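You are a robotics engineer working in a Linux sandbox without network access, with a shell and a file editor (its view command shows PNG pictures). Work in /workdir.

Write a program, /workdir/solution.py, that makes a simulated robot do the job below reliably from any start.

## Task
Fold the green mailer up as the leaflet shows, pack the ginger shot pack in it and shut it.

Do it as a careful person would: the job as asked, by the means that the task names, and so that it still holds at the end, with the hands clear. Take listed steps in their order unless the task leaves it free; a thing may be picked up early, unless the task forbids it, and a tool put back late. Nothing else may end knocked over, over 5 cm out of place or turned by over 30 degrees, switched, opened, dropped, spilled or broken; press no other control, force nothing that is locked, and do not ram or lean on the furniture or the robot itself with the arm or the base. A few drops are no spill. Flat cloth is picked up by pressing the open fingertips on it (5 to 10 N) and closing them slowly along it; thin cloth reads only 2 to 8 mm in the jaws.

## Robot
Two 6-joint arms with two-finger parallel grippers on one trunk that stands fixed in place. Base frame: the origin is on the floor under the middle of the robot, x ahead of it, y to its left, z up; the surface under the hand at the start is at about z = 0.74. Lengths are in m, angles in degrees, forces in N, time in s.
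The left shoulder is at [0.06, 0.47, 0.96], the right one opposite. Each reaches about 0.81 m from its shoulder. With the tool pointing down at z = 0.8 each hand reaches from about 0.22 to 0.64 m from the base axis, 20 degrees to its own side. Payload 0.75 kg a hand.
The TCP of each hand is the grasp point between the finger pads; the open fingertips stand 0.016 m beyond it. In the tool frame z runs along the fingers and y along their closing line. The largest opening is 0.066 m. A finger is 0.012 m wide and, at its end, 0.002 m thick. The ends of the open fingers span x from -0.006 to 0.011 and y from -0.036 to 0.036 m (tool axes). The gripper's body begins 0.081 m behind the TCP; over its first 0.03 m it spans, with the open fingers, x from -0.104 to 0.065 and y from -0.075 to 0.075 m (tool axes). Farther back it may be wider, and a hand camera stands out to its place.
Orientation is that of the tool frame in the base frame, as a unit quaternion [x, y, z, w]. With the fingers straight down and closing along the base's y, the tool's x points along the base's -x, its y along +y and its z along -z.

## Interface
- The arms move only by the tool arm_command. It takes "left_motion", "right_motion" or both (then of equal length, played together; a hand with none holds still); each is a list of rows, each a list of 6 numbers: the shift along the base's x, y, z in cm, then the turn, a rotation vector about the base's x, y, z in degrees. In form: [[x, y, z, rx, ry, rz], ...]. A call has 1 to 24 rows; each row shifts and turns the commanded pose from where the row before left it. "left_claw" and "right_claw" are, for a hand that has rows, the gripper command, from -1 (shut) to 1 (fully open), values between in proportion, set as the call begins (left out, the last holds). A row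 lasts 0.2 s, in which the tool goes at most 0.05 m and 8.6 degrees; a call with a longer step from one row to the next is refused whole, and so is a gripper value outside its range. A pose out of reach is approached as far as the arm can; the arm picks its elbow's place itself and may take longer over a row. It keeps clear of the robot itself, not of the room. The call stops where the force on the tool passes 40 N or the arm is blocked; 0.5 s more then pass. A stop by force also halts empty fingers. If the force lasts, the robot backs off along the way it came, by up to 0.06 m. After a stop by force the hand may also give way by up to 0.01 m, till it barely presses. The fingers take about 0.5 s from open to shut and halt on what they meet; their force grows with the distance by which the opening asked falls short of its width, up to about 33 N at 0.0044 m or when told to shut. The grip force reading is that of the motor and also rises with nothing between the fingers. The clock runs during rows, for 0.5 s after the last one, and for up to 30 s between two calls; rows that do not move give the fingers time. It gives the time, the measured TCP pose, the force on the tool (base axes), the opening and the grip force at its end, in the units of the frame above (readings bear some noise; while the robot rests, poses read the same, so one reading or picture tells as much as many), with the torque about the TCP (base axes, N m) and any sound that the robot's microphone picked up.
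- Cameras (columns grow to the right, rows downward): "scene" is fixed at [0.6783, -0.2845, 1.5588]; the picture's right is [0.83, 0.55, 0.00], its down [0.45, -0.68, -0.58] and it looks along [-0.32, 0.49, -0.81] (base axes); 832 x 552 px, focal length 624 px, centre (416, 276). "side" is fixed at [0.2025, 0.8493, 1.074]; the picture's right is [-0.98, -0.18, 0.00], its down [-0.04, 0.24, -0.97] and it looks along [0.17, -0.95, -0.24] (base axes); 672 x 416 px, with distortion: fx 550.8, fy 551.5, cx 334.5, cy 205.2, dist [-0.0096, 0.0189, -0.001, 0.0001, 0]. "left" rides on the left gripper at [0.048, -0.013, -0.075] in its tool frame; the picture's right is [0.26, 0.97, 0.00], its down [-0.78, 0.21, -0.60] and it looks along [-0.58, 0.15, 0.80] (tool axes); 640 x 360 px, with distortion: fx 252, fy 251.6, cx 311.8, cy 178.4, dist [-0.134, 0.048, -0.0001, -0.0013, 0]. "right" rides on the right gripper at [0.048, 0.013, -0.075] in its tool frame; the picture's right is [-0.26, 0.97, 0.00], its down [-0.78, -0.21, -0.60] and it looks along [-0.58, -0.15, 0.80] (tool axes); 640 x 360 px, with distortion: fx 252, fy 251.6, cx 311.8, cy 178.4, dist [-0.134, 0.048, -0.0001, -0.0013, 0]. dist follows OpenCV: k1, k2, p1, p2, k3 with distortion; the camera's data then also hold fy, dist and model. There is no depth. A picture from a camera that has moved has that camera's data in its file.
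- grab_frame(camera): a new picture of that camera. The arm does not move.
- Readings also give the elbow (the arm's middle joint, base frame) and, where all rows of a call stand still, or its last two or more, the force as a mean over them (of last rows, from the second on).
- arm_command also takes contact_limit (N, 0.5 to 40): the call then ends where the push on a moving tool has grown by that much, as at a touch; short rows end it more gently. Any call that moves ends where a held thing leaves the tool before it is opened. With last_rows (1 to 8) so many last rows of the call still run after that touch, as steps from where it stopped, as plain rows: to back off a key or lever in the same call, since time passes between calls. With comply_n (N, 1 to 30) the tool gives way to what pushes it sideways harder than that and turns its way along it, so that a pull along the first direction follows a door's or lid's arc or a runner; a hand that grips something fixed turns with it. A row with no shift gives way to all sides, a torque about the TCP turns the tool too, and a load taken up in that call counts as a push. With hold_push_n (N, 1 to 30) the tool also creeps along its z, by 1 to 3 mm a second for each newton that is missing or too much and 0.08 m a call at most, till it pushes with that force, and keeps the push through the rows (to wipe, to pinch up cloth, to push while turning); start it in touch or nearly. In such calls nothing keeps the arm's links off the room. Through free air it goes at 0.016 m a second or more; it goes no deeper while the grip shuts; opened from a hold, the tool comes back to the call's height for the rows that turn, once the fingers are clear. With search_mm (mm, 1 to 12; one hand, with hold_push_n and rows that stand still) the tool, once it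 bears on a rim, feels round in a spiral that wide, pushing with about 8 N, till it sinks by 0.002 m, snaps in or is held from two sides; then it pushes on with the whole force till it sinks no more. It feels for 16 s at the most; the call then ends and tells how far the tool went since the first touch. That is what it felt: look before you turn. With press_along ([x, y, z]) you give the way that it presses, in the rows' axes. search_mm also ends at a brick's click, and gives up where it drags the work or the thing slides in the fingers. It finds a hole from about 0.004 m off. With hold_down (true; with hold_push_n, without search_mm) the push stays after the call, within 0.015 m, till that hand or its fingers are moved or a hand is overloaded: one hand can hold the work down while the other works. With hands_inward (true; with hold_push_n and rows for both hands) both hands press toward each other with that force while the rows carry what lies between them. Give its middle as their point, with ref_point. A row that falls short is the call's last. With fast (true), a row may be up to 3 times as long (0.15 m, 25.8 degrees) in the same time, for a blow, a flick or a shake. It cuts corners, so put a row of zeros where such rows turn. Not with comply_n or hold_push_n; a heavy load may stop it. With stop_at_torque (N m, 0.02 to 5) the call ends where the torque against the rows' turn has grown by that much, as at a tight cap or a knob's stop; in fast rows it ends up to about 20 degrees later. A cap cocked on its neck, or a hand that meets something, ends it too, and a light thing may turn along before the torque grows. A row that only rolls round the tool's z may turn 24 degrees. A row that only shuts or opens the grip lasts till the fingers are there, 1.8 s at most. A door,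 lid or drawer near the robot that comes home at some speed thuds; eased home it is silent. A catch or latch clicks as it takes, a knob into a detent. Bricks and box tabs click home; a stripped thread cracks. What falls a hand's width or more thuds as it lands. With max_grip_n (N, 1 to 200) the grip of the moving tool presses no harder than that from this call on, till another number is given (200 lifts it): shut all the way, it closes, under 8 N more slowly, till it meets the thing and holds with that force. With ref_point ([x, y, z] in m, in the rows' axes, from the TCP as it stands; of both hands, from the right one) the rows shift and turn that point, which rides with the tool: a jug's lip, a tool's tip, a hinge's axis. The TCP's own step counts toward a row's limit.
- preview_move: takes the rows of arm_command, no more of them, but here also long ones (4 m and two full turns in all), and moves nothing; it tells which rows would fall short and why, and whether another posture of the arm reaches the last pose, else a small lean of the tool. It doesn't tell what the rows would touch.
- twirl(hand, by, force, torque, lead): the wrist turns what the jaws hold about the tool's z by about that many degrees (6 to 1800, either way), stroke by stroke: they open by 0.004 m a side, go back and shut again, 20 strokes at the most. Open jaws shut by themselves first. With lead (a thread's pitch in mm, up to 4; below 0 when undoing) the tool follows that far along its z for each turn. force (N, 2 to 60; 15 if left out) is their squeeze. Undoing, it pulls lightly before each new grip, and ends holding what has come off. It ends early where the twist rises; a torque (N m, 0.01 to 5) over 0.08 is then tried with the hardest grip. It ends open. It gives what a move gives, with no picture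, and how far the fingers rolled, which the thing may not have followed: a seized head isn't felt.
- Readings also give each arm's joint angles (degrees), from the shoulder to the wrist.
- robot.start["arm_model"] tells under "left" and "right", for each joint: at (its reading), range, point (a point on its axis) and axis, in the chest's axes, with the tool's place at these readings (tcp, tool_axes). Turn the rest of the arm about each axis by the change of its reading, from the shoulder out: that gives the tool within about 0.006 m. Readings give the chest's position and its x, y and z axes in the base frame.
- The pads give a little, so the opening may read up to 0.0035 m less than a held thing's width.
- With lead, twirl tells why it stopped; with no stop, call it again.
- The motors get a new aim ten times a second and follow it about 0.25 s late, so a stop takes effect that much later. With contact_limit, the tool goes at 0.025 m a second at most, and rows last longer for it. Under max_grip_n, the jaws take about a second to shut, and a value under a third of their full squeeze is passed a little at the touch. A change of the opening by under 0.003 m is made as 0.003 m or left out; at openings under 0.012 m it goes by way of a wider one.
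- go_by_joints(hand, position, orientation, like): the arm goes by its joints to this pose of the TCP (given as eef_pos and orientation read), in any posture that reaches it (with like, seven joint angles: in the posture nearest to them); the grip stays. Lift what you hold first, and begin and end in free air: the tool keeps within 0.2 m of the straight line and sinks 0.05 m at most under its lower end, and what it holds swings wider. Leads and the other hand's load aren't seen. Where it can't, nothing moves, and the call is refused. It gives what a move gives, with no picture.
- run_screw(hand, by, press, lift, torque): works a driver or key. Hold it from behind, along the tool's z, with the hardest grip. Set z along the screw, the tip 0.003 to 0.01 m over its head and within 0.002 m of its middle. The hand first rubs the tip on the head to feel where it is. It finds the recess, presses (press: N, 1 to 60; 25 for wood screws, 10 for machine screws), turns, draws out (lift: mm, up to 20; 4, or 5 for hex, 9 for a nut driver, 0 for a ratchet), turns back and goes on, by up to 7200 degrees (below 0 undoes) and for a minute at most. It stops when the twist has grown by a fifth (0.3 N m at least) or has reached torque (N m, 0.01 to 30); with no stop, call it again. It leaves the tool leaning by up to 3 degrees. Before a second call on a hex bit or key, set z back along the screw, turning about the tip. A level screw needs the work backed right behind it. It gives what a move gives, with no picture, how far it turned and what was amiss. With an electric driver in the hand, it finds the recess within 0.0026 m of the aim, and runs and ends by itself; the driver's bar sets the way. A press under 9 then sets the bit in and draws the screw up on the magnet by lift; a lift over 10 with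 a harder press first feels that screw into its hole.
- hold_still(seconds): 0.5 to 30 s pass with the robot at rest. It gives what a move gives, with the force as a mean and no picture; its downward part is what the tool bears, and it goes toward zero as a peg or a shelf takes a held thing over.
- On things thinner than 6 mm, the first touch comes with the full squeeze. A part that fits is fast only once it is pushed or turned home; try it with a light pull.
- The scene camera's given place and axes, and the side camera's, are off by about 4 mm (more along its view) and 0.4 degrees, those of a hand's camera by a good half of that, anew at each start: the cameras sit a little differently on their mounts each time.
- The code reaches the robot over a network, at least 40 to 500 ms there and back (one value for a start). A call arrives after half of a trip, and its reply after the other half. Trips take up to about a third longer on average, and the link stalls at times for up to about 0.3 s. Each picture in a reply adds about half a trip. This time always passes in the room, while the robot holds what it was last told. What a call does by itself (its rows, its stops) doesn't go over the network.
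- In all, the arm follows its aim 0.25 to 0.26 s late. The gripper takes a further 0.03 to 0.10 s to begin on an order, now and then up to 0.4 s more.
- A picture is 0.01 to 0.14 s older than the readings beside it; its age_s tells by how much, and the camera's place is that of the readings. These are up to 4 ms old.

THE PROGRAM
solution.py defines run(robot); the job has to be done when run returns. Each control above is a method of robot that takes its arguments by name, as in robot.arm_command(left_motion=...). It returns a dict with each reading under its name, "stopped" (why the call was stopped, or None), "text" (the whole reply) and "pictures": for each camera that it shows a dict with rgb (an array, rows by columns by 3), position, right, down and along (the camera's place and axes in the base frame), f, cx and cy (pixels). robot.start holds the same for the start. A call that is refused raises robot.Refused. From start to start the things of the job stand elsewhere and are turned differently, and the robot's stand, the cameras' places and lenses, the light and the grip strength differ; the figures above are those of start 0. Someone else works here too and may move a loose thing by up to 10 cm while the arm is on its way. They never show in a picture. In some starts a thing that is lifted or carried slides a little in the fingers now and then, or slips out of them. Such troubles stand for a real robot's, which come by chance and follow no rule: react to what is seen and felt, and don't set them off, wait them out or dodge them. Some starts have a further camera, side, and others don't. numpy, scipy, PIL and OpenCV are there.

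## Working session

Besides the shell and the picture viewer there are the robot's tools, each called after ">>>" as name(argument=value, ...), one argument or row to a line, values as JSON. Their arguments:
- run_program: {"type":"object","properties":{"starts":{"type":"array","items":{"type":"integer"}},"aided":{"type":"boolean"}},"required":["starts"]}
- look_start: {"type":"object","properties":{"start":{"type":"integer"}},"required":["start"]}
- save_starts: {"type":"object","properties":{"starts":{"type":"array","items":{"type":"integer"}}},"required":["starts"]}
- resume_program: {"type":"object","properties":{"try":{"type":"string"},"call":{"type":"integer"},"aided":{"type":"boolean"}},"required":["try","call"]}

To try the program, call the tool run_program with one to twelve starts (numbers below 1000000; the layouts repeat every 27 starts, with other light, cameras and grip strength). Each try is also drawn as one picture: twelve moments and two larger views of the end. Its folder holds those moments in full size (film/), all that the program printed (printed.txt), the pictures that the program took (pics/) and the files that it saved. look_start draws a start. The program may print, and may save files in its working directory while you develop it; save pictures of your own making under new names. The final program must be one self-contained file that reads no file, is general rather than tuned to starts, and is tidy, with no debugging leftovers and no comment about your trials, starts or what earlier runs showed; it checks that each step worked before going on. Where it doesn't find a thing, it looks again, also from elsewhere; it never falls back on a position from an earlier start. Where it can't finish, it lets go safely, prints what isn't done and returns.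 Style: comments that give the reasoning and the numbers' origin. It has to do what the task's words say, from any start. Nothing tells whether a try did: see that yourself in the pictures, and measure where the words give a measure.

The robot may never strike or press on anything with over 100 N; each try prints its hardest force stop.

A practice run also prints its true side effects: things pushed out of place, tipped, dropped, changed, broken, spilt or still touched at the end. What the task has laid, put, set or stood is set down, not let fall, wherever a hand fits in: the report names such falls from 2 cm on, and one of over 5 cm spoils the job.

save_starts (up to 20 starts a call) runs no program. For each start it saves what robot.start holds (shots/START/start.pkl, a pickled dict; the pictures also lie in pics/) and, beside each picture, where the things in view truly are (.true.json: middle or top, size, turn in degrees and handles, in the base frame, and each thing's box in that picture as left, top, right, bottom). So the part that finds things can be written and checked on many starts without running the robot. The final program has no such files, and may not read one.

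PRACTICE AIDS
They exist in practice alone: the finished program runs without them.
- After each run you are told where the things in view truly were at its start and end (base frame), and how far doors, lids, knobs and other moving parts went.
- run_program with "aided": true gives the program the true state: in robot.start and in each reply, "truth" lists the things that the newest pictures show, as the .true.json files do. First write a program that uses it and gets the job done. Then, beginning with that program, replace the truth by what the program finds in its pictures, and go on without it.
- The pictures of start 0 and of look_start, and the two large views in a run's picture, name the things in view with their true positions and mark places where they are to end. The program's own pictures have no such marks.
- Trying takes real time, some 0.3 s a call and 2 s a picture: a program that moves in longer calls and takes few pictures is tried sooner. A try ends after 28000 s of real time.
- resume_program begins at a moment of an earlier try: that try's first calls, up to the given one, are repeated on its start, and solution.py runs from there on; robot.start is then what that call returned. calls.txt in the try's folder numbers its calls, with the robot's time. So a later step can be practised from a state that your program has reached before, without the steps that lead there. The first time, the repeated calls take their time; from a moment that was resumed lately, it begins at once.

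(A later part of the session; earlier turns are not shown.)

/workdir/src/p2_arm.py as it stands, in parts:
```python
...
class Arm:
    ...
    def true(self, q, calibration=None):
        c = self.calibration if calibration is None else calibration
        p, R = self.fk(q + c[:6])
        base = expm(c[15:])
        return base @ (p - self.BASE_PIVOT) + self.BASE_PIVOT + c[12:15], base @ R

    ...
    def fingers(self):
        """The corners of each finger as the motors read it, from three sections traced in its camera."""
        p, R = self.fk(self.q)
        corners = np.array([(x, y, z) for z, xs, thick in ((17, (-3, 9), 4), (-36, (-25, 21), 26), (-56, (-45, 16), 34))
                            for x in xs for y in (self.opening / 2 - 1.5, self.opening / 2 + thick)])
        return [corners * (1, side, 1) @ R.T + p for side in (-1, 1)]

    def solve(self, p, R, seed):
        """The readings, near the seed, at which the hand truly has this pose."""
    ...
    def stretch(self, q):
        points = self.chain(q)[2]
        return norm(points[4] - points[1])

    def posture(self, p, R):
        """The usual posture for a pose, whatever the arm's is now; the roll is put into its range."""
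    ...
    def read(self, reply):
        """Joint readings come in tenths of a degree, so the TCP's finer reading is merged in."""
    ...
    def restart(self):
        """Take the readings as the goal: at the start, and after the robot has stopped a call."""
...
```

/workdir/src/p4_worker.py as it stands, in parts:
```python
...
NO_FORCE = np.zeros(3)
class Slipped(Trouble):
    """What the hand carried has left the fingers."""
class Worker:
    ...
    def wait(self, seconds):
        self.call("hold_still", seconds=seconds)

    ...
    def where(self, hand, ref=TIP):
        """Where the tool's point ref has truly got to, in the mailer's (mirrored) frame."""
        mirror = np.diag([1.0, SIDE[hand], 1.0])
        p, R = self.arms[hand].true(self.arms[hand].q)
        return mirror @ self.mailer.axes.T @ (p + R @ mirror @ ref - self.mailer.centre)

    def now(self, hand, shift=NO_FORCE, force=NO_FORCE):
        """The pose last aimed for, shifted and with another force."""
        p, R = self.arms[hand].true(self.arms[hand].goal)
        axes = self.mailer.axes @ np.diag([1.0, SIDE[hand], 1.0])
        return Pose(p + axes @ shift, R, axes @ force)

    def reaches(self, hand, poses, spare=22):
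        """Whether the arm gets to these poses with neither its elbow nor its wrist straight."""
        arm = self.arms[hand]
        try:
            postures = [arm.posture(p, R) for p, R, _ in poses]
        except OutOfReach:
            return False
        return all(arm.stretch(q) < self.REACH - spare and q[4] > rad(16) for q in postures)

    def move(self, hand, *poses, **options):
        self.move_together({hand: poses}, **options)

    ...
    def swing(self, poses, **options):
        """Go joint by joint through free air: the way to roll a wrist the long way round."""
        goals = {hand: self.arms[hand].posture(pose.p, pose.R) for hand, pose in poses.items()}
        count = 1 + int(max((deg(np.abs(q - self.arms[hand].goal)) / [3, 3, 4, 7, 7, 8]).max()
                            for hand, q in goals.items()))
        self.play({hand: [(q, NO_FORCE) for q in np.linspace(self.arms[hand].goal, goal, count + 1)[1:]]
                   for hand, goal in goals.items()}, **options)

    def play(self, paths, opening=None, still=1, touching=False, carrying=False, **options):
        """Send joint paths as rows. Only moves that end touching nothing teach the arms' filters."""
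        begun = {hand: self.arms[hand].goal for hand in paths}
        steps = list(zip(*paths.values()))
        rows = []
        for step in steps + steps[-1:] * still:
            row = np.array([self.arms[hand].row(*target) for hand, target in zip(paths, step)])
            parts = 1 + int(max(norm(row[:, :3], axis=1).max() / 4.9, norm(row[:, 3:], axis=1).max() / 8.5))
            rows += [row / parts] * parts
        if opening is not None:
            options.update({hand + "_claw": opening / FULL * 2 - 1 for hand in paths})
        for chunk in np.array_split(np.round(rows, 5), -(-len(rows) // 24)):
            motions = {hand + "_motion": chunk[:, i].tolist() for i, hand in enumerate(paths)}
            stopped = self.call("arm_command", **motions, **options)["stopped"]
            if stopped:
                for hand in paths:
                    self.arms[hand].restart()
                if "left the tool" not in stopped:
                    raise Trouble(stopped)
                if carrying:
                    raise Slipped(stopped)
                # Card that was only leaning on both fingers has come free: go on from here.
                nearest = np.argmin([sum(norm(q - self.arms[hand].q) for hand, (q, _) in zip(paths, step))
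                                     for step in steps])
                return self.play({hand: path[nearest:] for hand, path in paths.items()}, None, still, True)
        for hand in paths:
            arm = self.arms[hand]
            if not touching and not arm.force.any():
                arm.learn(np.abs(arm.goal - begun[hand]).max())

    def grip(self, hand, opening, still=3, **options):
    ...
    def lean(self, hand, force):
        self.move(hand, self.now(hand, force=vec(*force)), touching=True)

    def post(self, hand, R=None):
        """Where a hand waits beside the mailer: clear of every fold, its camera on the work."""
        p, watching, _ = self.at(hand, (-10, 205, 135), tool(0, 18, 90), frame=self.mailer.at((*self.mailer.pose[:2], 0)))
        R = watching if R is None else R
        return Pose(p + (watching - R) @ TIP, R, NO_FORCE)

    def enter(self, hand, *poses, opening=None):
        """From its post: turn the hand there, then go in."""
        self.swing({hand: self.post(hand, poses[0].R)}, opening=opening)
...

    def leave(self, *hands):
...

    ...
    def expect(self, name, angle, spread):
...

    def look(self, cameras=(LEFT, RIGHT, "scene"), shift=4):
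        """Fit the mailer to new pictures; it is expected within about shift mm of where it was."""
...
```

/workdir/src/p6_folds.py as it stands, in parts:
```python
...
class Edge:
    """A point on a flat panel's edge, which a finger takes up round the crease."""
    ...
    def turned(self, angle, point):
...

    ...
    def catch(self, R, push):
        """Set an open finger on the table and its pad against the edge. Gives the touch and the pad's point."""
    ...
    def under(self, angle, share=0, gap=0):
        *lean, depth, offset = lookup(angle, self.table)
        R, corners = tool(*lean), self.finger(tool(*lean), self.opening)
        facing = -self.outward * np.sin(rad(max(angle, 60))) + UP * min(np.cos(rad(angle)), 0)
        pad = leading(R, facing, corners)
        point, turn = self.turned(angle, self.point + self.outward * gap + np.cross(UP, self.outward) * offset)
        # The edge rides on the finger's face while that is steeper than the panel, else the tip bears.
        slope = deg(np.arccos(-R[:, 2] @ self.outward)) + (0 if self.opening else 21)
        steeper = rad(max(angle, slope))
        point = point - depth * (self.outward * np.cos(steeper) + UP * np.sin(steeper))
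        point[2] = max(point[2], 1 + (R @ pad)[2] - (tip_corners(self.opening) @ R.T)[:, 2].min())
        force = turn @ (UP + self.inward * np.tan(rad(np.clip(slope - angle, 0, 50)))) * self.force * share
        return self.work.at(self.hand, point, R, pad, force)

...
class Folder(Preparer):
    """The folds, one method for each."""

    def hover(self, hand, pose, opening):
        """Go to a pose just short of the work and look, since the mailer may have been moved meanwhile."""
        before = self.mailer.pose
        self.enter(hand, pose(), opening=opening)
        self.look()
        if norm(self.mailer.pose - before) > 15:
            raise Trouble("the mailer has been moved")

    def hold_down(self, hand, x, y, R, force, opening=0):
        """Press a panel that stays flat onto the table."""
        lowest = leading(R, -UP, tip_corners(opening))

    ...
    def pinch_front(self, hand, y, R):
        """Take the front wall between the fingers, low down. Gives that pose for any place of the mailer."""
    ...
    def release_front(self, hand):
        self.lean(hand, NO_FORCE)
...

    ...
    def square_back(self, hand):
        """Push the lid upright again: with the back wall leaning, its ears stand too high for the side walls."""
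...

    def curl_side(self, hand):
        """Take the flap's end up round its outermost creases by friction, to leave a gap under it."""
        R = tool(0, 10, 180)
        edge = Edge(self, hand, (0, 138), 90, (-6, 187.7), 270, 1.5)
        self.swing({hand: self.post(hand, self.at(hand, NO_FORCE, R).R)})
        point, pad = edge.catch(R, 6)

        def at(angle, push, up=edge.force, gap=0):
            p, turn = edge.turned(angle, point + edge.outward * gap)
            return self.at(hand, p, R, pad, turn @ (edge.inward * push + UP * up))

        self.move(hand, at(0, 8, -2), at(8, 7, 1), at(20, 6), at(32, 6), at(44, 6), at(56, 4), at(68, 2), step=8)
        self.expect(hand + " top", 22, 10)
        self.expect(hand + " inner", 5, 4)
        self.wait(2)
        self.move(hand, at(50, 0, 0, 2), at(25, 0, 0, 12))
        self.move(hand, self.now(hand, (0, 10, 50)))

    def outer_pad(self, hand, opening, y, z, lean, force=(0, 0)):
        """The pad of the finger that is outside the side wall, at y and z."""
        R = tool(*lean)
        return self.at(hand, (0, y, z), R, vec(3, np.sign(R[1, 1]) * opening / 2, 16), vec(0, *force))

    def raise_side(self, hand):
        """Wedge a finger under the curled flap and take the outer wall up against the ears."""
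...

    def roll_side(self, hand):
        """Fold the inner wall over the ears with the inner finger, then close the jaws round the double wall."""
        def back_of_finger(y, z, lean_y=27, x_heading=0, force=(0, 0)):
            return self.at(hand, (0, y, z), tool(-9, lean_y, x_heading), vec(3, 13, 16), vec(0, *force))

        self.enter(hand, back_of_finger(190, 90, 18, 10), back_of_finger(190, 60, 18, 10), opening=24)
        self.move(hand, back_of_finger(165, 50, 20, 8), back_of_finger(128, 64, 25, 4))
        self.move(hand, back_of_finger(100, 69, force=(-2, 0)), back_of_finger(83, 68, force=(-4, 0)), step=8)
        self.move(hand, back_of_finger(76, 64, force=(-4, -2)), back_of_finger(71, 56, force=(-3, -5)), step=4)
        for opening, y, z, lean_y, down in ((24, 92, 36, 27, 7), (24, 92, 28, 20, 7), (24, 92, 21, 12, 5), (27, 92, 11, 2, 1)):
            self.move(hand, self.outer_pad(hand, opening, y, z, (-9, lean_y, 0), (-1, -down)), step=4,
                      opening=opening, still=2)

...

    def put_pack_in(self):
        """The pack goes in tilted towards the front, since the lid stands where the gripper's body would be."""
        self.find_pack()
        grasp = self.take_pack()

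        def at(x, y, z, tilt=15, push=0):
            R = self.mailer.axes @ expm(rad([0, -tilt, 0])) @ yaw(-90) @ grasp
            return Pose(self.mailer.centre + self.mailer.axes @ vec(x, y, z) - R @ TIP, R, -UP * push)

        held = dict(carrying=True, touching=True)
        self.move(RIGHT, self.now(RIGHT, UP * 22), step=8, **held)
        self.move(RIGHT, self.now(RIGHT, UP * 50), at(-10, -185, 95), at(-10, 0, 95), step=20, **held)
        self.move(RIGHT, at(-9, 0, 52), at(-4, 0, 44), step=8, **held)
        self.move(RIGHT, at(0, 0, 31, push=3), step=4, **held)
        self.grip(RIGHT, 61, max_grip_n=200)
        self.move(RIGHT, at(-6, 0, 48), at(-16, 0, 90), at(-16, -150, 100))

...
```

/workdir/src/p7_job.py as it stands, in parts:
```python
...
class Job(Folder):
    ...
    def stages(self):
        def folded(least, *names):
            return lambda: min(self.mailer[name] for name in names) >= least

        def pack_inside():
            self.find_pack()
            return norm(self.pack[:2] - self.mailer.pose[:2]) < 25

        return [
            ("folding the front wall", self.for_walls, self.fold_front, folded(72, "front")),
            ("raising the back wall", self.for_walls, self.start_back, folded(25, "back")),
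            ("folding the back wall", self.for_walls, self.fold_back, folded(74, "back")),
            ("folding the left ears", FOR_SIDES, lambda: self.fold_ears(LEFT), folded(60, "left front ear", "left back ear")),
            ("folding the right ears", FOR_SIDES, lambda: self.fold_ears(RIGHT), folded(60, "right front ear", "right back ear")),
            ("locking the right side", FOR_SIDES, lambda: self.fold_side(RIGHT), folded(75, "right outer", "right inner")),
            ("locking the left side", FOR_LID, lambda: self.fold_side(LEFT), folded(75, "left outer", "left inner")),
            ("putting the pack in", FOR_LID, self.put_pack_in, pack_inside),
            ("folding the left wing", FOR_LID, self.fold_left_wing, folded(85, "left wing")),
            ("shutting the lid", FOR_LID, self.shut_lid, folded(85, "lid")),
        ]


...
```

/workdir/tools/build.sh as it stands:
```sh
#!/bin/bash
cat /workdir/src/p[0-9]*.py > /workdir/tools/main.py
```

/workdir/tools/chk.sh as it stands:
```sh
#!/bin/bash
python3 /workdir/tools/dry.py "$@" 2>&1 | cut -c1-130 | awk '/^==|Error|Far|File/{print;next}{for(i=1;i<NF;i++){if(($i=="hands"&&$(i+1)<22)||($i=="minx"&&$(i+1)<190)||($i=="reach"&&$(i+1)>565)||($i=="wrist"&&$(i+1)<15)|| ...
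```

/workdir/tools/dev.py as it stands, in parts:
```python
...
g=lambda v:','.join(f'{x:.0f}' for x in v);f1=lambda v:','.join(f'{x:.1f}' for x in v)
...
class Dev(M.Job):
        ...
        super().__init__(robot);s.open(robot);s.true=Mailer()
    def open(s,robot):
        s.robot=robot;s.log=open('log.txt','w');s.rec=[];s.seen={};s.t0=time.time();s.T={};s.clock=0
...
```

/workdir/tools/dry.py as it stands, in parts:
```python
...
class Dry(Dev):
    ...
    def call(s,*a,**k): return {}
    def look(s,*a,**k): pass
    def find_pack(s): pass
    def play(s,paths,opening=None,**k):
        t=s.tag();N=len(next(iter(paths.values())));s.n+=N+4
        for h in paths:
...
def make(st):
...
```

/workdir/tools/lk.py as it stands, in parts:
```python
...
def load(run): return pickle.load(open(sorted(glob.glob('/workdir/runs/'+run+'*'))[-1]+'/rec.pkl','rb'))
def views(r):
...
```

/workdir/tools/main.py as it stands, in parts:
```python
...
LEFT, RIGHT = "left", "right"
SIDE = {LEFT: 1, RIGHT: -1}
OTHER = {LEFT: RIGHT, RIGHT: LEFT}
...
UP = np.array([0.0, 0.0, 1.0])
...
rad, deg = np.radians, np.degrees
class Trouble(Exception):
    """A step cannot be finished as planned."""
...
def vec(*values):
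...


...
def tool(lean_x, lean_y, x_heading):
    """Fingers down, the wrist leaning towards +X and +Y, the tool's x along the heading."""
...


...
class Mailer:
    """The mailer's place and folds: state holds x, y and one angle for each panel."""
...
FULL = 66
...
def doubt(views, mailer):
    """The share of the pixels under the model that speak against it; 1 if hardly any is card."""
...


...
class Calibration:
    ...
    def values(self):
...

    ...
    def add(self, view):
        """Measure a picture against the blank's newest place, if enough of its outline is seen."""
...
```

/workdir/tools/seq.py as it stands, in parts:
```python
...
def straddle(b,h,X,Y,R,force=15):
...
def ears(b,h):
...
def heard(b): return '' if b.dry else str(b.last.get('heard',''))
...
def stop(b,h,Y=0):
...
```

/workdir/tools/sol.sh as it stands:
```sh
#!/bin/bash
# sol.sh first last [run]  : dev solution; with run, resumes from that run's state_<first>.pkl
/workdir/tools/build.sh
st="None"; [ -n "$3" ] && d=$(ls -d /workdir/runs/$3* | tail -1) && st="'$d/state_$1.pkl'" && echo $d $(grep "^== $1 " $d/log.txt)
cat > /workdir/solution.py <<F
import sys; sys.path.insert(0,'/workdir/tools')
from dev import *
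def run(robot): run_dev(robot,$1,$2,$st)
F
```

View /workdir/view/a.png

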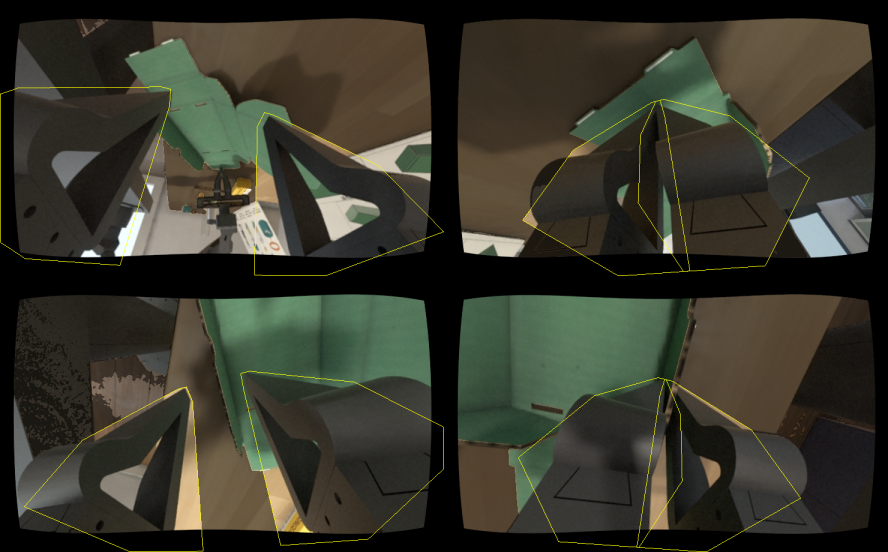

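```bash
cd /workdir; python3 - <<'E'
p='src/p2_arm.py';s=open(p).read()
s=s.replace("(-36, (-25, 21), 26)","(-38, (-25, 23), 29)");open(p,'w').write(s)
p='src/p6_folds.py';s=open(p).read()
old=s[s.index("    def roll_side"):s.index("    def put_pack_in")]
new='''    def straddle(self, hand, opening, y, z, lean_y=0, force=(0, 0)):
        """The jaws over the double wall; they lean to the front to keep the camera off the lid."""
        return self.outer_pad(hand, opening, y, z, (-9, lean_y, 0), force)

    def roll_side(self, hand):
        """One finger holds the outer wall up while the other rolls the flap over the ears.

        It pushes close to the flap's two creases. So the first of them, which is to drive the tabs
        down into their slots, gets the larger moment and is bent farthest.
        """
        self.enter(hand, self.straddle(hand, 34, 160, 90, 45), opening=34)
        self.move(hand, self.straddle(hand, 34, 150, 36, 53))
        self.move(hand, *(self.straddle(hand, 34, y, z, 53, (-push, 0))
                          for y, z, push in ((118, 32, 1), (100, 35, 3), (92, 36, 5))), step=8)
        for opening, z, lean_y, force, rows in ((29, 36, 45, (-3, -4), 2), (24, 36, 33, (-2, -7), 2), (24, 30, 22, (-1, -7), 2),
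                                                (24, 21, 12, (-1, -5), 10), (27, 9, 0, (-1, -1), 1)):
            self.move(hand, self.straddle(hand, opening, 92, z, lean_y, force), step=4, opening=opening, still=rows)

    def latch_side(self, hand):
        """Squeeze the wall's foot to its thickness of 10 mm, where the tabs stand over their slots."""
        for _ in range(3):
            self.move(hand, self.straddle(hand, 16, 90, 9), opening=10, still=4, touching=True)
            if self.arms[hand].opening < 12.5:
                break
            # The tabs jam on the base; rolling the hand outwards lifts them.
            self.move(hand, self.straddle(hand, 15, 90, 11, 5, (5, 4)), turn=2, still=3)
        self.move(hand, self.straddle(hand, 10, 90, 12), still=2, touching=True)
        self.move(hand, self.straddle(hand, 10, 90, 5, force=(0, -3)), step=2, still=3)
        self.move(hand, self.straddle(hand, 14, 92, 6), opening=14, still=2, touching=True)
        self.move(hand, self.straddle(hand, 30, 100, 12), opening=30, still=2, step=30)
        self.move(hand, self.straddle(hand, 30, 100, 75, 5))
        for name, angle, spread in (("outer", 72, 12), ("top", 60, 10), ("inner", 85, 15)):
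            self.expect(f"{hand} {name}", angle, spread)

    def press_side(self, hand, x):
        """Press on the double wall's inner edge: the tabs click at 5 N and are home at about 22 N."""
        def at(z, push=0):
            return self.at(hand, (x, 84, z), tool(-9, 0, 0), force=-UP * push)

        self.move(hand, at(75), opening=0, still=2)
        self.move(hand, at(56), step=8)
        self.move(hand, at(52, 22), step=4, still=4)
        bore = abs(self.where(hand)[2] - 52) < 6
        self.move(hand, at(75))
        for name, angle in (("outer", 89.5), ("top", 88), ("inner", 91), ("front ear", 89.5), ("back ear", 89.5)):
            self.expect(f"{hand} {name}", angle, 1.5)
        self.expect("back", 88, 2)
        return bore

    def fold_side(self, hand):
        def bent(*names):
            return sum(self.mailer[f"{hand} {name}"] for name in names)

        def again():
            self.leave(hand)
            self.look()

        holder, clicks = OTHER[hand], self.clicks
        self.pinch_front(holder, 44, tool(0, 20, 270))
        self.lean(holder, (0, 0, -15))
        self.look()
        if self.mailer["back"] < 83:
            self.square_back(hand)
        for _ in range(3):
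            if bent("outer", "top", "inner") < 12:
                self.curl_side(hand)
                again()
        if bent("outer") < 35:
            self.raise_side(hand)
            again()
        for _ in range(3):
            if 35 <= bent("outer") < 80:
                self.roll_side(hand)
                self.latch_side(hand)
                again()
        if bent("outer") < 80:
            raise Trouble(f"the {hand} side wall does not stay up")
        self.enter(hand, self.straddle(hand, 0, 100, 90), opening=0)
        # First in the middle, then over each tab if the two have not been heard.
        for x in (0, -25, 15):
            if self.press_side(hand, x):
                self.locked.add(hand)
            if hand in self.locked and self.clicks >= clicks + 2:
                break
        self.release_front(holder)

'''
s=s.replace(old,new)
s=s.replace('''    """The folds, one method for each."""
''','''    """The folds, one method for each."""

    def __init__(self, robot):
        super().__init__(robot)
        self.locked = set()     # the side walls that have been pressed home
''')
s=s.replace('''        force = turn @ (UP + self.inward * np.tan(rad(np.clip(slope - angle, 0, 50)))) * self.force * share
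''','''        lever = (self.point - self.crease) @ self.outward
        force = turn @ (UP + self.inward * np.tan(rad(np.clip(slope - angle, 0, 50)))) * self.force * share
        force *= lever / (lever - depth)
''')
open(p,'w').write(s)
p='src/p4_worker.py';s=open(p).read()
s=s.replace('''            arm = self.arms[hand]
            if not touching and''','''            arm = self.arms[hand]
            # The arm gives about 1.5 mm for each newton, so this is noticed well before a force stop.
            if norm(arm.true(arm.q)[0] - arm.true(arm.goal)[0]) > 15:
                raise Trouble(f"the {hand} hand has not got to where it was sent")
            if not touching and''')
open(p,'w').write(s)
p='src/p7_job.py';s=open(p).read()
s=s.replace('''lambda: self.fold_side(RIGHT), folded(75, "right outer", "right inner")''','''lambda: self.fold_side(RIGHT), lambda: RIGHT in self.locked''').replace('''lambda: self.fold_side(LEFT), folded(75, "left outer", "left inner")''','''lambda: self.fold_side(LEFT), lambda: LEFT in self.locked''')
open(p,'w').write(s)
p='tools/dry.py';s=open(p).read()
s=s.replace("    def look(s,*a,**k): pass\n","""    def look(s,*a,**k):
        for h in SIDE:
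            if s.mailer[h+' outer']==72: s.mailer[h+' outer']=89;s.mailer[h+' top']=80;s.mailer[h+' inner']=100
""")
open(p,'w').write(s)
E
tools/build.sh; python3 tools/dry.py
```

```text
== folding the front wall 22
== raising the back wall 312
== folding the back wall 592
== folding the left ears 814
   push_ear:1338 l minx 187
   push_ear:1339 l wrist 14
== folding the right ears 1237
   push_ear:1338 r minx 186
== locking the right side 1541
                 ~~~~~~~~~~~~~~^^^^^^^
  File "/workdir/tools/main.py", line 1487, in fold_side
    self.roll_side(hand)
    ~~~~~~~~~~~~~~^^^^^^
  File "/workdir/tools/main.py", line 1431, in roll_side
    self.move(hand, self.straddle(hand, opening, 92, z, lean_y, force), step=4, opening=opening, still=rows)
    ~~~~~~~~~^^^^^^^^^^^^^^^^^^^^^^^^^^^^^^^^^^^^^^^^^^^^^^^^^^^^^^^^^^^^^^^^^^^^^^^^^^^^^^^^^^^^^^^^^^^^^^^
  File "/workdir/tools/main.py", line 754, in move
    self.move_together({hand: poses}, **options)
    ~~~~~~~~~~~~~~~~~~^^^^^^^^^^^^^^^^^^^^^^^^^^
  File "/workdir/tools/main.py", line 766, in move_together
    q = arm.check(arm.solve(a.p + p * t, expm(r * t) @ a.R, joints[hand][-1][0]))
  File "/workdir/tools/main.py", line 312, in check
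    raise OutOfReach(f"the {self.hand} arm would run into a joint's stop")
main.OutOfReach: the right arm would run into a joint's stop
```

```bash
cd /workdir; cat > /tmp/t6.py <<'E'
import sys;sys.path.insert(0,'/workdir/tools')
from dry import *
j=make(26)
for h,pl in((RIGHT,FOR_SIDES),(LEFT,FOR_LID)):
    j.mailer=Mailer().at(pl);a=j.arms[h];print(h,deg(a.limits).round().tolist())
    for w,y,z,l in((34,160,90,45),(34,150,36,53),(34,92,36,53),(34,92,36,45),(24,92,36,33),(27,92,9,0)):
        P=j.straddle(h,w,y,z,l)
        try:q=a.posture(P.p,P.R);print(y,z,l,g(deg(q)),round(a.stretch(q)))
        except Trouble as e:print(y,z,l,e)
    a.goal=a.posture(*j.straddle(h,34,160,90,45)[:2])
    for w,y,z,l in((34,150,36,53),(34,92,36,53),(34,92,36,45),(24,92,36,33),(27,92,9,0)):
        a.goal=a.solve(*j.straddle(h,w,y,z,l)[:2],a.goal);print('   ',g(deg(a.goal)))
E
python3 /tmp/t6.py
```

```text
right [[-175.0, 175.0], [-104.0, 70.0], [2.0, 178.0], [-175.0, 175.0], [-105.0, 126.0], [-175.0, 175.0]]
160 90 45 35,25,111,77,31,150 390
150 36 53 33,35,112,104,38,121 386
92 36 53 40,39,103,104,33,127 420
92 36 45 42,38,100,85,25,147 432
92 36 33 45,38,94,44,24,-172 453
92 9 0 54,53,63,-9,59,-122 544
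    33,35,112,104,38,121
    40,39,103,104,33,127
    42,38,100,85,25,147
    45,38,94,44,24,188
    54,53,63,-9,59,238
left [[-175.0, 175.0], [-104.0, 70.0], [2.0, 178.0], [-175.0, 175.0], [-105.0, 126.0], [-175.0, 175.0]]
160 90 45 32,15,130,90,31,133 310
150 36 53 30,28,130,114,42,105 307
92 36 53 39,31,123,118,37,109 339
92 36 45 42,29,121,108,27,122 350
92 36 33 46,27,116,68,17,163 372
92 9 0 56,39,91,-11,45,-117 465
    30,28,130,114,42,105
    39,31,123,118,37,109
    42,29,121,108,27,122
    46,27,116,68,17,163
    56,39,91,-11,45,243
```

```bash
cd /workdir; python3 - <<'E'
p='src/p6_folds.py';s=open(p).read()
old=s[s.index("    def roll_side"):s.index("    def latch_side")]
new='''    def roll_side(self, hand):
        """Roll the flap over the ears with the inner finger, and go down with the jaws round the double wall.

        The finger pushes close to the flap's two creases. So the first of them, which is to drive
        the tabs down into their slots, gets the larger moment and is bent farthest.
        """
        def back_of_finger(y, z, lean_y=27, x_heading=0, force=(0, 0)):
            return self.at(hand, (0, y, z), tool(-9, lean_y, x_heading), vec(3, 13, 16), vec(0, *force))

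        if self.mailer[hand + " top"] + self.mailer[hand + " inner"] < 75:
            self.enter(hand, back_of_finger(190, 90, 18, 10), back_of_finger(190, 60, 18, 10), opening=24)
            self.move(hand, back_of_finger(165, 50, 20, 8), back_of_finger(128, 64, 25, 4))
            self.move(hand, back_of_finger(100, 69, force=(-2, 0)), back_of_finger(83, 68, force=(-4, 0)), step=8)
            self.move(hand, back_of_finger(76, 64, force=(-4, -2)), back_of_finger(71, 56, force=(-3, -5)), step=4)
        else:
            # A flap that was rolled before hangs too low for that: the outer finger raises the wall first.
            self.enter(hand, self.straddle(hand, FULL, 140, 90, 24), opening=FULL)
            self.move(hand, self.straddle(hand, FULL, 132, 32, 27))
            self.move(hand, self.straddle(hand, FULL, 108, 38, 27, (-2, 0)),
                      self.straddle(hand, FULL, 92, 43, 27, (-4, 0)), step=6)
            self.move(hand, self.straddle(hand, 24, 92, 43, 27, (-4, 0)), opening=24, still=3)
        self.expect(hand + " top", 45, 12)
        self.expect(hand + " inner", 40, 20)
        for opening, z, lean_y, down, rows in ((24, 36, 27, 7, 2), (24, 28, 20, 7, 2), (24, 21, 12, 5, 10), (27, 9, 0, 1, 1)):
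            self.move(hand, self.straddle(hand, opening, 92, z, lean_y, (-1, -down)), step=4, opening=opening, still=rows)

'''
s=s.replace(old,new);open(p,'w').write(s)
E
tools/build.sh; python3 tools/dry.py; cat > /tmp/t7.py <<'E'
import sys;sys.path.insert(0,'/workdir/tools')
from lk import *
rec=load('053')
class W(Worker):
    def __init__(s): pass
    def picture(s,n): return [v for v in s.V if v.name==n][0]
for n in(333,347,372,410,453):
    r=[r for r in rec if r['n']==n][0];w=W();w.V=views(r);w.mailer=Mailer(r['before']);w.spread=r['spread'].copy();t=Mailer(r['true'])
    if n>350:
        for name, angle, spread in (("outer", 72, 12), ("top", 60, 10), ("inner", 85, 15)): w.expect("right "+name, angle, spread)
    w.look(shift=8);print(n,[f"{w.mailer['right '+k]:.0f}/{t['right '+k]:.0f}" for k in('outer','top','inner')],doubt(w.views,w.mailer))
E
python3 /tmp/t7.py
```

```text
== folding the front wall 22
== raising the back wall 312
== folding the back wall 592
== folding the left ears 814
   push_ear:1338 l minx 187
   push_ear:1339 l wrist 14
== folding the right ears 1237
   push_ear:1338 r minx 186
== locking the right side 1541
   roll_side:1443 r hands 20
== locking the left side 2198
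   roll_side:1443 l hands 20
== putting the pack in 2907
TOOK 545,-120,-90 err  w 54.0 lean 16
   put_pack_in:1524 r reach 573
== folding the left wing 3039
== shutting the lid 3218
   shut_lid:1598 l card 4
   shut_lid:1607 r hands 20
333 ['-0/0', '15/4', '4/16'] 0.006090174407991902
347 ['53/51', '14/6', '4/18'] 0.007612183008834
372 ['54/52', '49/41', '78/66'] 0.0038972753110161846
410 ['55/52', '60/56', '86/24'] 0.004685151427931818
453 ['56/53', '59/62', '85/16'] 0.0038003883366247906
```

```bash
cd /workdir; sed -i "s/    def open(s,robot):/    def open(s,robot):\n        s.__dict__.setdefault('locked',set())/" tools/dev.py; tools/sol.sh 5 99 053
```

```text
/workdir/runs/053_start26 == 5 call 301 clock 643 real 547
```

>>> resume_program(
  try="053_start26",
  call=301,
  aided=true,
)

```text
start 26: the program ran to its end; ended at 815 s after 80 calls; force stops 0; side effects: none; picture: runs/058_start26/film.png
truly, at the start (base frame, m): green mailer middle [0.358, 0.054, 0.741], turned -93.0 degrees; ginger shot pack middle [0.537, -0.212, 0.758], turned 97.0 degrees; green mailer inside top [0.362, 0.054, 0.743], turned -93.0 degrees; kale wad middle [0.481, -0.35, 0.764], turned -85.0 degrees; pineapple cube middle [0.41, -0.375, 0.764], turned -111.0 degrees; green mailer right inner wall middle [0.35, -0.112, 0.741], turned to 0.0 degrees (shut 90.0, open 0.0); green mailer right wall top middle [0.351, -0.085, 0.741], turned to 0.0 degrees (shut 90.0, open 0.0); kale wad middle [0.477, -0.407, 0.764], turned -98.0 degrees; pineapple cube middle [0.405, -0.435, 0.764], turned -97.0 degrees; green mailer right back ear middle [0.428, -0.057, 0.741], turned to 0.0 degrees (shut 90.0, open 0.0); green mailer right outer wall middle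 [0.353, -0.058, 0.741], turned to 0.0 degrees (shut 90.0, open 0.0); green mailer front wall middle [0.282, 0.058, 0.741], turned to 0.0 degrees (shut 90.0, open 0.0); small chopping board middle [0.445, -0.435, 0.746], turned -90.0 degrees; green mailer left front ear middle [0.288, 0.165, 0.741], turned to -0.0 degrees (shut 90.0, open 0.0); green mailer right lid wing middle [0.506, -0.047, 0.741], turned to 0.0 degrees (shut 90.0, open 0.0); green mailer right front ear middle [0.278, -0.05, 0.741], turned to -0.0 degrees (shut 90.0, open 0.0)
truly, at the end (base frame, m): green mailer middle [0.42, 0.047, 0.741], turned -90.0 degrees; ginger shot pack middle [0.537, -0.212, 0.758], turned 97.0 degrees; green mailer inside top [0.424, 0.047, 0.743], turned -90.0 degrees; green mailer right wall top middle [0.42, -0.038, 0.79], turned to 84.1 degrees (shut 90.0, open 0.0); green mailer right lid wing middle [0.475, -0.047, 0.842], turned to 1.4 degrees (shut 90.0, open 0.0); green mailer right inner wall middle [0.42, -0.034, 0.767], turned to 95.0 degrees (shut 90.0, open 0.0); green mailer right outer wall middle [0.42, -0.041, 0.766], turned to 89.4 degrees (shut 90.0, open 0.0); green mailer right front ear middle [0.39, -0.038, 0.764], turned to 89.4 degrees (shut 90.0, open 0.0); green mailer right back ear middle [0.451, -0.038, 0.765], turned to 89.4 degrees (shut 90.0, open 0.0); green mailer lid middle [0.475, 0.047, 0.84], turned to 1.0 degrees (shut 90.0, open 0.0); green mailer left front ear middle [0.389, 0.134, 0.764], turned to 84.8 degrees (shut 90.0, open 0.0); green mailer front wall middle [0.367, 0.047, 0.765], turned to 89.9 degrees (shut 90.0, open 0.0); green mailer left lid wing middle [0.474, 0.141, 0.842], turned to 1.3 degrees (shut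 90.0, open 0.0); green mailer back wall middle [0.473, 0.047, 0.766], turned to 87.7 degrees (shut 90.0, open 0.0); green mailer tuck flap middle [0.477, 0.047, 0.912], turned to 0.9 degrees (shut 90.0, open 0.0); green mailer left back ear middle [0.45, 0.134, 0.765], turned to 85.8 degrees (shut 90.0, open 0.0)
truly, parts that move: green mailer right inner wall turns from 90 (shut) to 0 (open) degrees: 0 at the start, 0 to 108.9 on the way, 95 at the end; green mailer right wall top turns from 90 (shut) to 0 (open) degrees: 0 at the start, -0.2 to 85.7 on the way, 84.1 at the end; green mailer right back ear turns from 90 (shut) to 0 (open) degrees: 0 at the start, -4.8 to 151.1 on the way, 89.4 at the end; green mailer right outer wall turns from 90 (shut) to 0 (open) degrees: 0 at the start, 0 to 90.7 on the way, 89.4 at the end; green mailer front wall turns from 90 (shut) to 0 (open) degrees: 0 at the start, 0 to 141.1 on the way, 89.9 at the end; green mailer left front ear turns from 90 (shut) to 0 (open) degrees: -0 at the start, -13.9 to 145.1 on the way, 84.8 at the end; green mailer right lid wing turns from 90 (shut) to 0 (open) degrees: 0 at the start, 0 to 2.2 on the way, 1.4 at the end; green mailer right front ear turns from 90 (shut) to 0 (open) degrees: -0 at the start, -13.9 to 148 on the way, 89.4 at the end
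locking the right side: the left hand has not got to where it was sent
```

```bash
cd /workdir; grep -v '^\.' runs/058_start26/log.txt | cut -c1-170
```

```text
L 304  415,50,0 err -0.0,-0.5,0.0 doubt 0.002 Lbe=81/86 Lfe=81/85 Rbe=88/88 Rfe=88/87
== 5 call 304 clock 0 real 3
  305 enter:827 l(-10,205,135) e(-0,-0,0) w40/0 | -0,-0,0 front=76 back=73 Lbe=86 Lfe=85 Rbe=88 Rfe=87
L 309 pinch_front:1293 415,50,0 err 0.0,-0.0,0.0 doubt 0.002 Lbe=81/86 Lfe=85/85 Rbe=89/88 Rfe=91/87
  311 pinch_front:1295 l(-53,43,18) e(-1,-1,2) w2/29 | -0,-0,0 front=90
L 315 fold_side:1487 415,49,-0 err 0.0,0.5,0.1 doubt 0.005 Lbe=86/86 Lfe=85/85 Rbe=90/88 Rfe=90/87
  317 enter:828 r(93,100,105) e(-2,-0,0) w0/23 | 1,1,1 back=76
  318 square_back:1366 r(55,100,107) e(3,0,2) w0/23 | 1,1,1 back=93 Rwing=2
  319 square_back:1367 r(86,171,105) e(1,1,0) w0/22 | 1,1,1 back=81
  328 curl_side:1382 r(-8,123,53) e(-2,-2,-0) w66/0 | 1,2,1 Rtop=3 Rinner=17
L 336 again:1482 416,52,1 err 0.2,-0.9,0.1 doubt 0.004 Lfe=85/85 Rbe=91/88 Rfe=87/87 Rtop=14/3 Rinner=4/17
  337 enter:827 r(-11,205,135) e(1,-0,0) w66/0 | 0,-1,-0
  341 raise_side:1408 r(1,105,29) e(1,-0,0) w66/0 | 0,-1,0 Router=16 Rtop=7
  342 raise_side:1409 r(0,61,55) e(1,1,0) w66/0 | 0,-1,0 Rfe=90 Router=90 Rtop=5
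  344 raise_side:1412 r(-1,91,49) e(-1,-0,0) w66/0 | 1,-0,0 Rfe=87 Router=51
L 350 again:1482 417,53,1 err 0.1,-1.7,0.1 doubt 0.006 Lfe=85/85 Rbe=91/88 Rfe=86/87 Router=53/51 Rtop=12/5 Rinner=4/18
  353 roll_side:1430 r(-1,142,56) e(-1,2,-2) w24/0 | 0,-2,0 Router=57
  354 roll_side:1431 r(-1,91,63) e(-2,-3,1) w24/0 | -0,-2,0 Rfe=90 Router=91 Rtop=14 Rinner=28
  355 roll_side:1432 r(-1,81,51) e(-2,-2,1) w24/0 | -0,-2,0 Rbe=91 Rtop=50 Rinner=38
  356 roll_side:1443 r(-0,80,46) e(0,-1,4) w24/2 | 0,-2,0 Rfe=96 Rtop=62 Rinner=42
  357 roll_side:1443 r(0,80,36) e(1,-0,4) w24/2 | 0,-2,0 Rbe=94 Rtop=76 Rinner=58
  358 roll_side:1443 r(0,80,26) e(1,-1,3) w24/2 | 0,-2,0 back=83 Rfe=90 Rtop=84 Rinner=64
  359 roll_side:1443 r(1,78,13) e(1,-0,4) w27/2 | 0,-2,0 Rbe=90 Rinner=70
  STOP 360 latch_side:1448 stopped in row 5 (right hand): the held thing left the tool; the commanded pose is now the measured one
  361 latch_side:1448 r(3,85,8) e(3,3,-1) w10/1 | 2,0,0 Rtop=70 Rinner=109
  362 latch_side:1453 r(0,86,8) e(0,1,-4) w10/1 | 0,-1,-0
  363 latch_side:1454 r(0,87,4) e(0,2,-1) w10/0 | 0,-1,-1 Rtop=72
  365 latch_side:1456 r(0,88,10) e(0,3,-2) w30/0 | 1,-1,-1 Rinner=107
L 371 again:1482 417,54,0 err -0.0,-2.0,0.2 doubt 0.006 Lfe=85/85 Rbe=91/89 Rfe=86/90 Router=88/90 Rtop=60/72 Rinner=85/107
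  HEARD 376 click, click
  376 press_side:1468 r(-1,85,53) e(-1,1,1) w0/21 | -1,-3,-0 back=87 Rtop=83 Rinner=96
  378 release_front:1302 l(-51,38,20) e(4,-1,4) w2/29 | 3,-5,0
  379 release_front:1303 l(-49,37,21) e(5,-2,5) w40/0 | 3,-6,0
TROUBLE 380 Trouble('the left hand has not got to where it was sent')
^^^^^^^^^^^^^^^^^^^^^^^^^^^^^^^^^^^^^^^^^^^^
  File "/workdir/tools/main.py", line 754, in move
    self.move_together({hand: poses}, **options)
    ~~~~~~~~~~~~~~~~~~^^^^^^^^^^^^^^^^^^^^^^^^^^
  File "/workdir/tools/main.py", line 769, in move_together
    self.play({hand: path[1:] for hand, path in joints.items()}, **options)
    ~~~~~~~~~^^^^^^^^^^^^^^^^^^^^^^^^^^^^^^^^^^^^^^^^^^^^^^^^^^^^^^^^^^^^^^
  File "/workdir/tools/dev.py", line 54, in play
    super().play(paths,*a,**k)
    ~~~~~~~~~~~~^^^^^^^^^^^^^^
  File "/workdir/tools/main.py", line 808, in play
    raise Trouble(f"the {hand} hand has not got to where it was sent")
main.Trouble: the left hand has not got to where it was sent

== end call 381 clock 814 real 222
```

```bash
cd /workdir; python3 - <<'E'
p='src/p4_worker.py';s=open(p).read()
old=s[s.index("            if stopped:\n"):s.index("        for hand in paths:\n            arm = self.arms[hand]\n            # The arm gives")]
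new='''            if stopped:
                # A stop takes the push out of both arms, also of the one that holds the work.
                holding = {hand: (arm.goal, arm.force) for hand, arm in self.arms.items() if hand not in paths}
                for arm in self.arms.values():
                    arm.restart()
                if "left the tool" not in stopped:
                    raise Trouble(stopped)
                if carrying:
                    raise Slipped(stopped)
                # Card that was only leaning on both fingers has come free: go on from here.
                for hand, (q, force) in holding.items():
                    self.play({hand: [(q, force * share) for share in (0.3, 0.65, 1)]}, touching=True)
                nearest = np.argmin([sum(norm(q - self.arms[hand].q) for hand, (q, _) in zip(paths, step))
                                     for step in steps])
                return self.play({hand: path[nearest:] for hand, path in paths.items()}, None, still, True)
'''
s=s.replace(old,new);open(p,'w').write(s)
p='src/p6_folds.py';s=open(p).read()
old=s[s.index("    def curl_side"):s.index("    def outer_pad")]
new='''    def curl_side(self, hand):
        """Take the flap's end up by friction, to leave a gap under it.

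        A hard push along the flap would buckle its last crease, which is better left stiff. So the
        pad turns under the edge as that rises, and the push eases off.
        """
        edge = Edge(self, hand, (0, 138), 90, (-6, 187.7), 270, 1.5)
        self.swing({hand: self.post(hand, self.at(hand, NO_FORCE, tool(0, 10, 180)).R)})
        point, pad = edge.catch(tool(0, 10, 180), 6)

        def at(angle, push, up=edge.force, gap=0):
            p, turn = edge.turned(angle, point + edge.outward * gap)
            return self.at(hand, p, tool(0, min(10 + angle * 0.7, 32), 180), pad, turn @ (edge.inward * push + UP * up))

        self.move(hand, at(0, 8, -2), at(8, 7, 1), at(20, 4.5), at(32, 3.5), at(44, 3), at(56, 3), at(68, 2), step=8)
        self.expect(hand + " outer", 3, 5)
        self.expect(hand + " top", 20, 10)
        self.expect(hand + " inner", 3, 4)
        self.wait(2)
        self.move(hand, at(50, 0, 0, 2), at(25, 0, 0, 12))
        self.move(hand, self.now(hand, (0, 10, 50)))

'''
s=s.replace(old,new);open(p,'w').write(s)
E
tools/sol.sh 5 99 053
```

```text
/workdir/runs/053_start26 == 5 call 301 clock 643 real 547
```

>>> resume_program(
  try="053_start26",
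  call=301,
  aided=true,
)

```text
start 26: the program ran to its end; ended at 1205 s after 268 calls; force stops 0; side effects: none; picture: runs/059_start26/film.png
truly, at the start (base frame, m): green mailer middle [0.358, 0.054, 0.741], turned -93.0 degrees; ginger shot pack middle [0.537, -0.212, 0.758], turned 97.0 degrees; green mailer inside top [0.362, 0.054, 0.743], turned -93.0 degrees; kale wad middle [0.481, -0.35, 0.764], turned -85.0 degrees; pineapple cube middle [0.41, -0.375, 0.764], turned -111.0 degrees; green mailer right inner wall middle [0.35, -0.112, 0.741], turned to 0.0 degrees (shut 90.0, open 0.0); green mailer right wall top middle [0.351, -0.085, 0.741], turned to 0.0 degrees (shut 90.0, open 0.0); kale wad middle [0.477, -0.407, 0.764], turned -98.0 degrees; pineapple cube middle [0.405, -0.435, 0.764], turned -97.0 degrees; green mailer right back ear middle [0.428, -0.057, 0.741], turned to 0.0 degrees (shut 90.0, open 0.0); green mailer right outer wall middle [0.353, -0.058, 0.741], turned to 0.0 degrees (shut 90.0, open 0.0); green mailer front wall middle [0.282, 0.058, 0.741], turned to 0.0 degrees (shut 90.0, open 0.0); small chopping board middle [0.445, -0.435, 0.746], turned -90.0 degrees; green mailer left front ear middle [0.288, 0.165, 0.741], turned to -0.0 degrees (shut 90.0, open 0.0); green mailer right lid wing middle [0.506, -0.047, 0.741], turned to 0.0 degrees (shut 90.0, open 0.0); green mailer right front ear middle [0.278, -0.05, 0.741], turned to -0.0 degrees (shut 90.0, open 0.0)
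truly, at the end (base frame, m): green mailer middle [0.348, 0.004, 0.741], turned -99.0 degrees; ginger shot pack middle [0.354, 0.002, 0.761], turned 81.0 degrees; green mailer inside top [0.352, 0.004, 0.743], turned -99.0 degrees; green mailer right wall top middle [0.335, -0.08, 0.79], turned to 87.0 degrees (shut 90.0, open 0.0); green mailer left wall top middle [0.362, 0.088, 0.789], turned to 91.0 degrees (shut 90.0, open 0.0); green mailer right outer wall middle [0.334, -0.083, 0.766], turned to 89.4 degrees (shut 90.0, open 0.0); green mailer right back ear middle [0.363, -0.084, 0.763], turned to 89.5 degrees (shut 90.0, open 0.0); green mailer left outer wall middle [0.363, 0.092, 0.766], turned to 89.4 degrees (shut 90.0, open 0.0); green mailer left front ear middle [0.332, 0.093, 0.764], turned to 89.4 degrees (shut 90.0, open 0.0); green mailer right inner wall middle [0.335, -0.076, 0.766], turned to 92.2 degrees (shut 90.0, open 0.0); green mailer left inner wall middle [0.362, 0.085, 0.766], turned to 88.1 degrees (shut 90.0, open 0.0); green mailer right lid wing middle [0.336, -0.068, 0.77], turned to 103.3 degrees (shut 90.0, open 0.0); green mailer left lid wing middle [0.36, 0.077, 0.77], turned to 101.6 degrees (shut 90.0, open 0.0); green mailer right front ear middle [0.305, -0.075, 0.764], turned to 89.4 degrees (shut 90.0, open 0.0); green mailer left back ear middle [0.391, 0.084, 0.763], turned to 89.5 degrees (shut 90.0, open 0.0); pineapple cube middle [0.41, -0.375, 0.764], turned -111.0 degrees
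truly, parts that move: green mailer right inner wall turns from 90 (shut) to 0 (open) degrees: 0 at the start, 0 to 107.3 on the way, 92.2 at the end; green mailer right wall top turns from 90 (shut) to 0 (open) degrees: 0 at the start, 0 to 87.6 on the way, 87 at the end; green mailer right back ear turns from 90 (shut) to 0 (open) degrees: 0 at the start, 0 to 94.4 on the way, 89.5 at the end; green mailer right outer wall turns from 90 (shut) to 0 (open) degrees: 0 at the start, 0 to 90.6 on the way, 89.4 at the end; green mailer front wall turns from 90 (shut) to 0 (open) degrees: 0 at the start, 0 to 90.4 on the way, 89 at the end; green mailer left front ear turns from 90 (shut) to 0 (open) degrees: -0 at the start, -0 to 90.1 on the way, 89.4 at the end; green mailer right lid wing turns from 90 (shut) to 0 (open) degrees: 0 at the start, 0 to 172 on the way, 103.3 at the end; green mailer right front ear turns from 90 (shut) to 0 (open) degrees: -0 at the start, -0 to 92.4 on the way, 89.4 at the end
```

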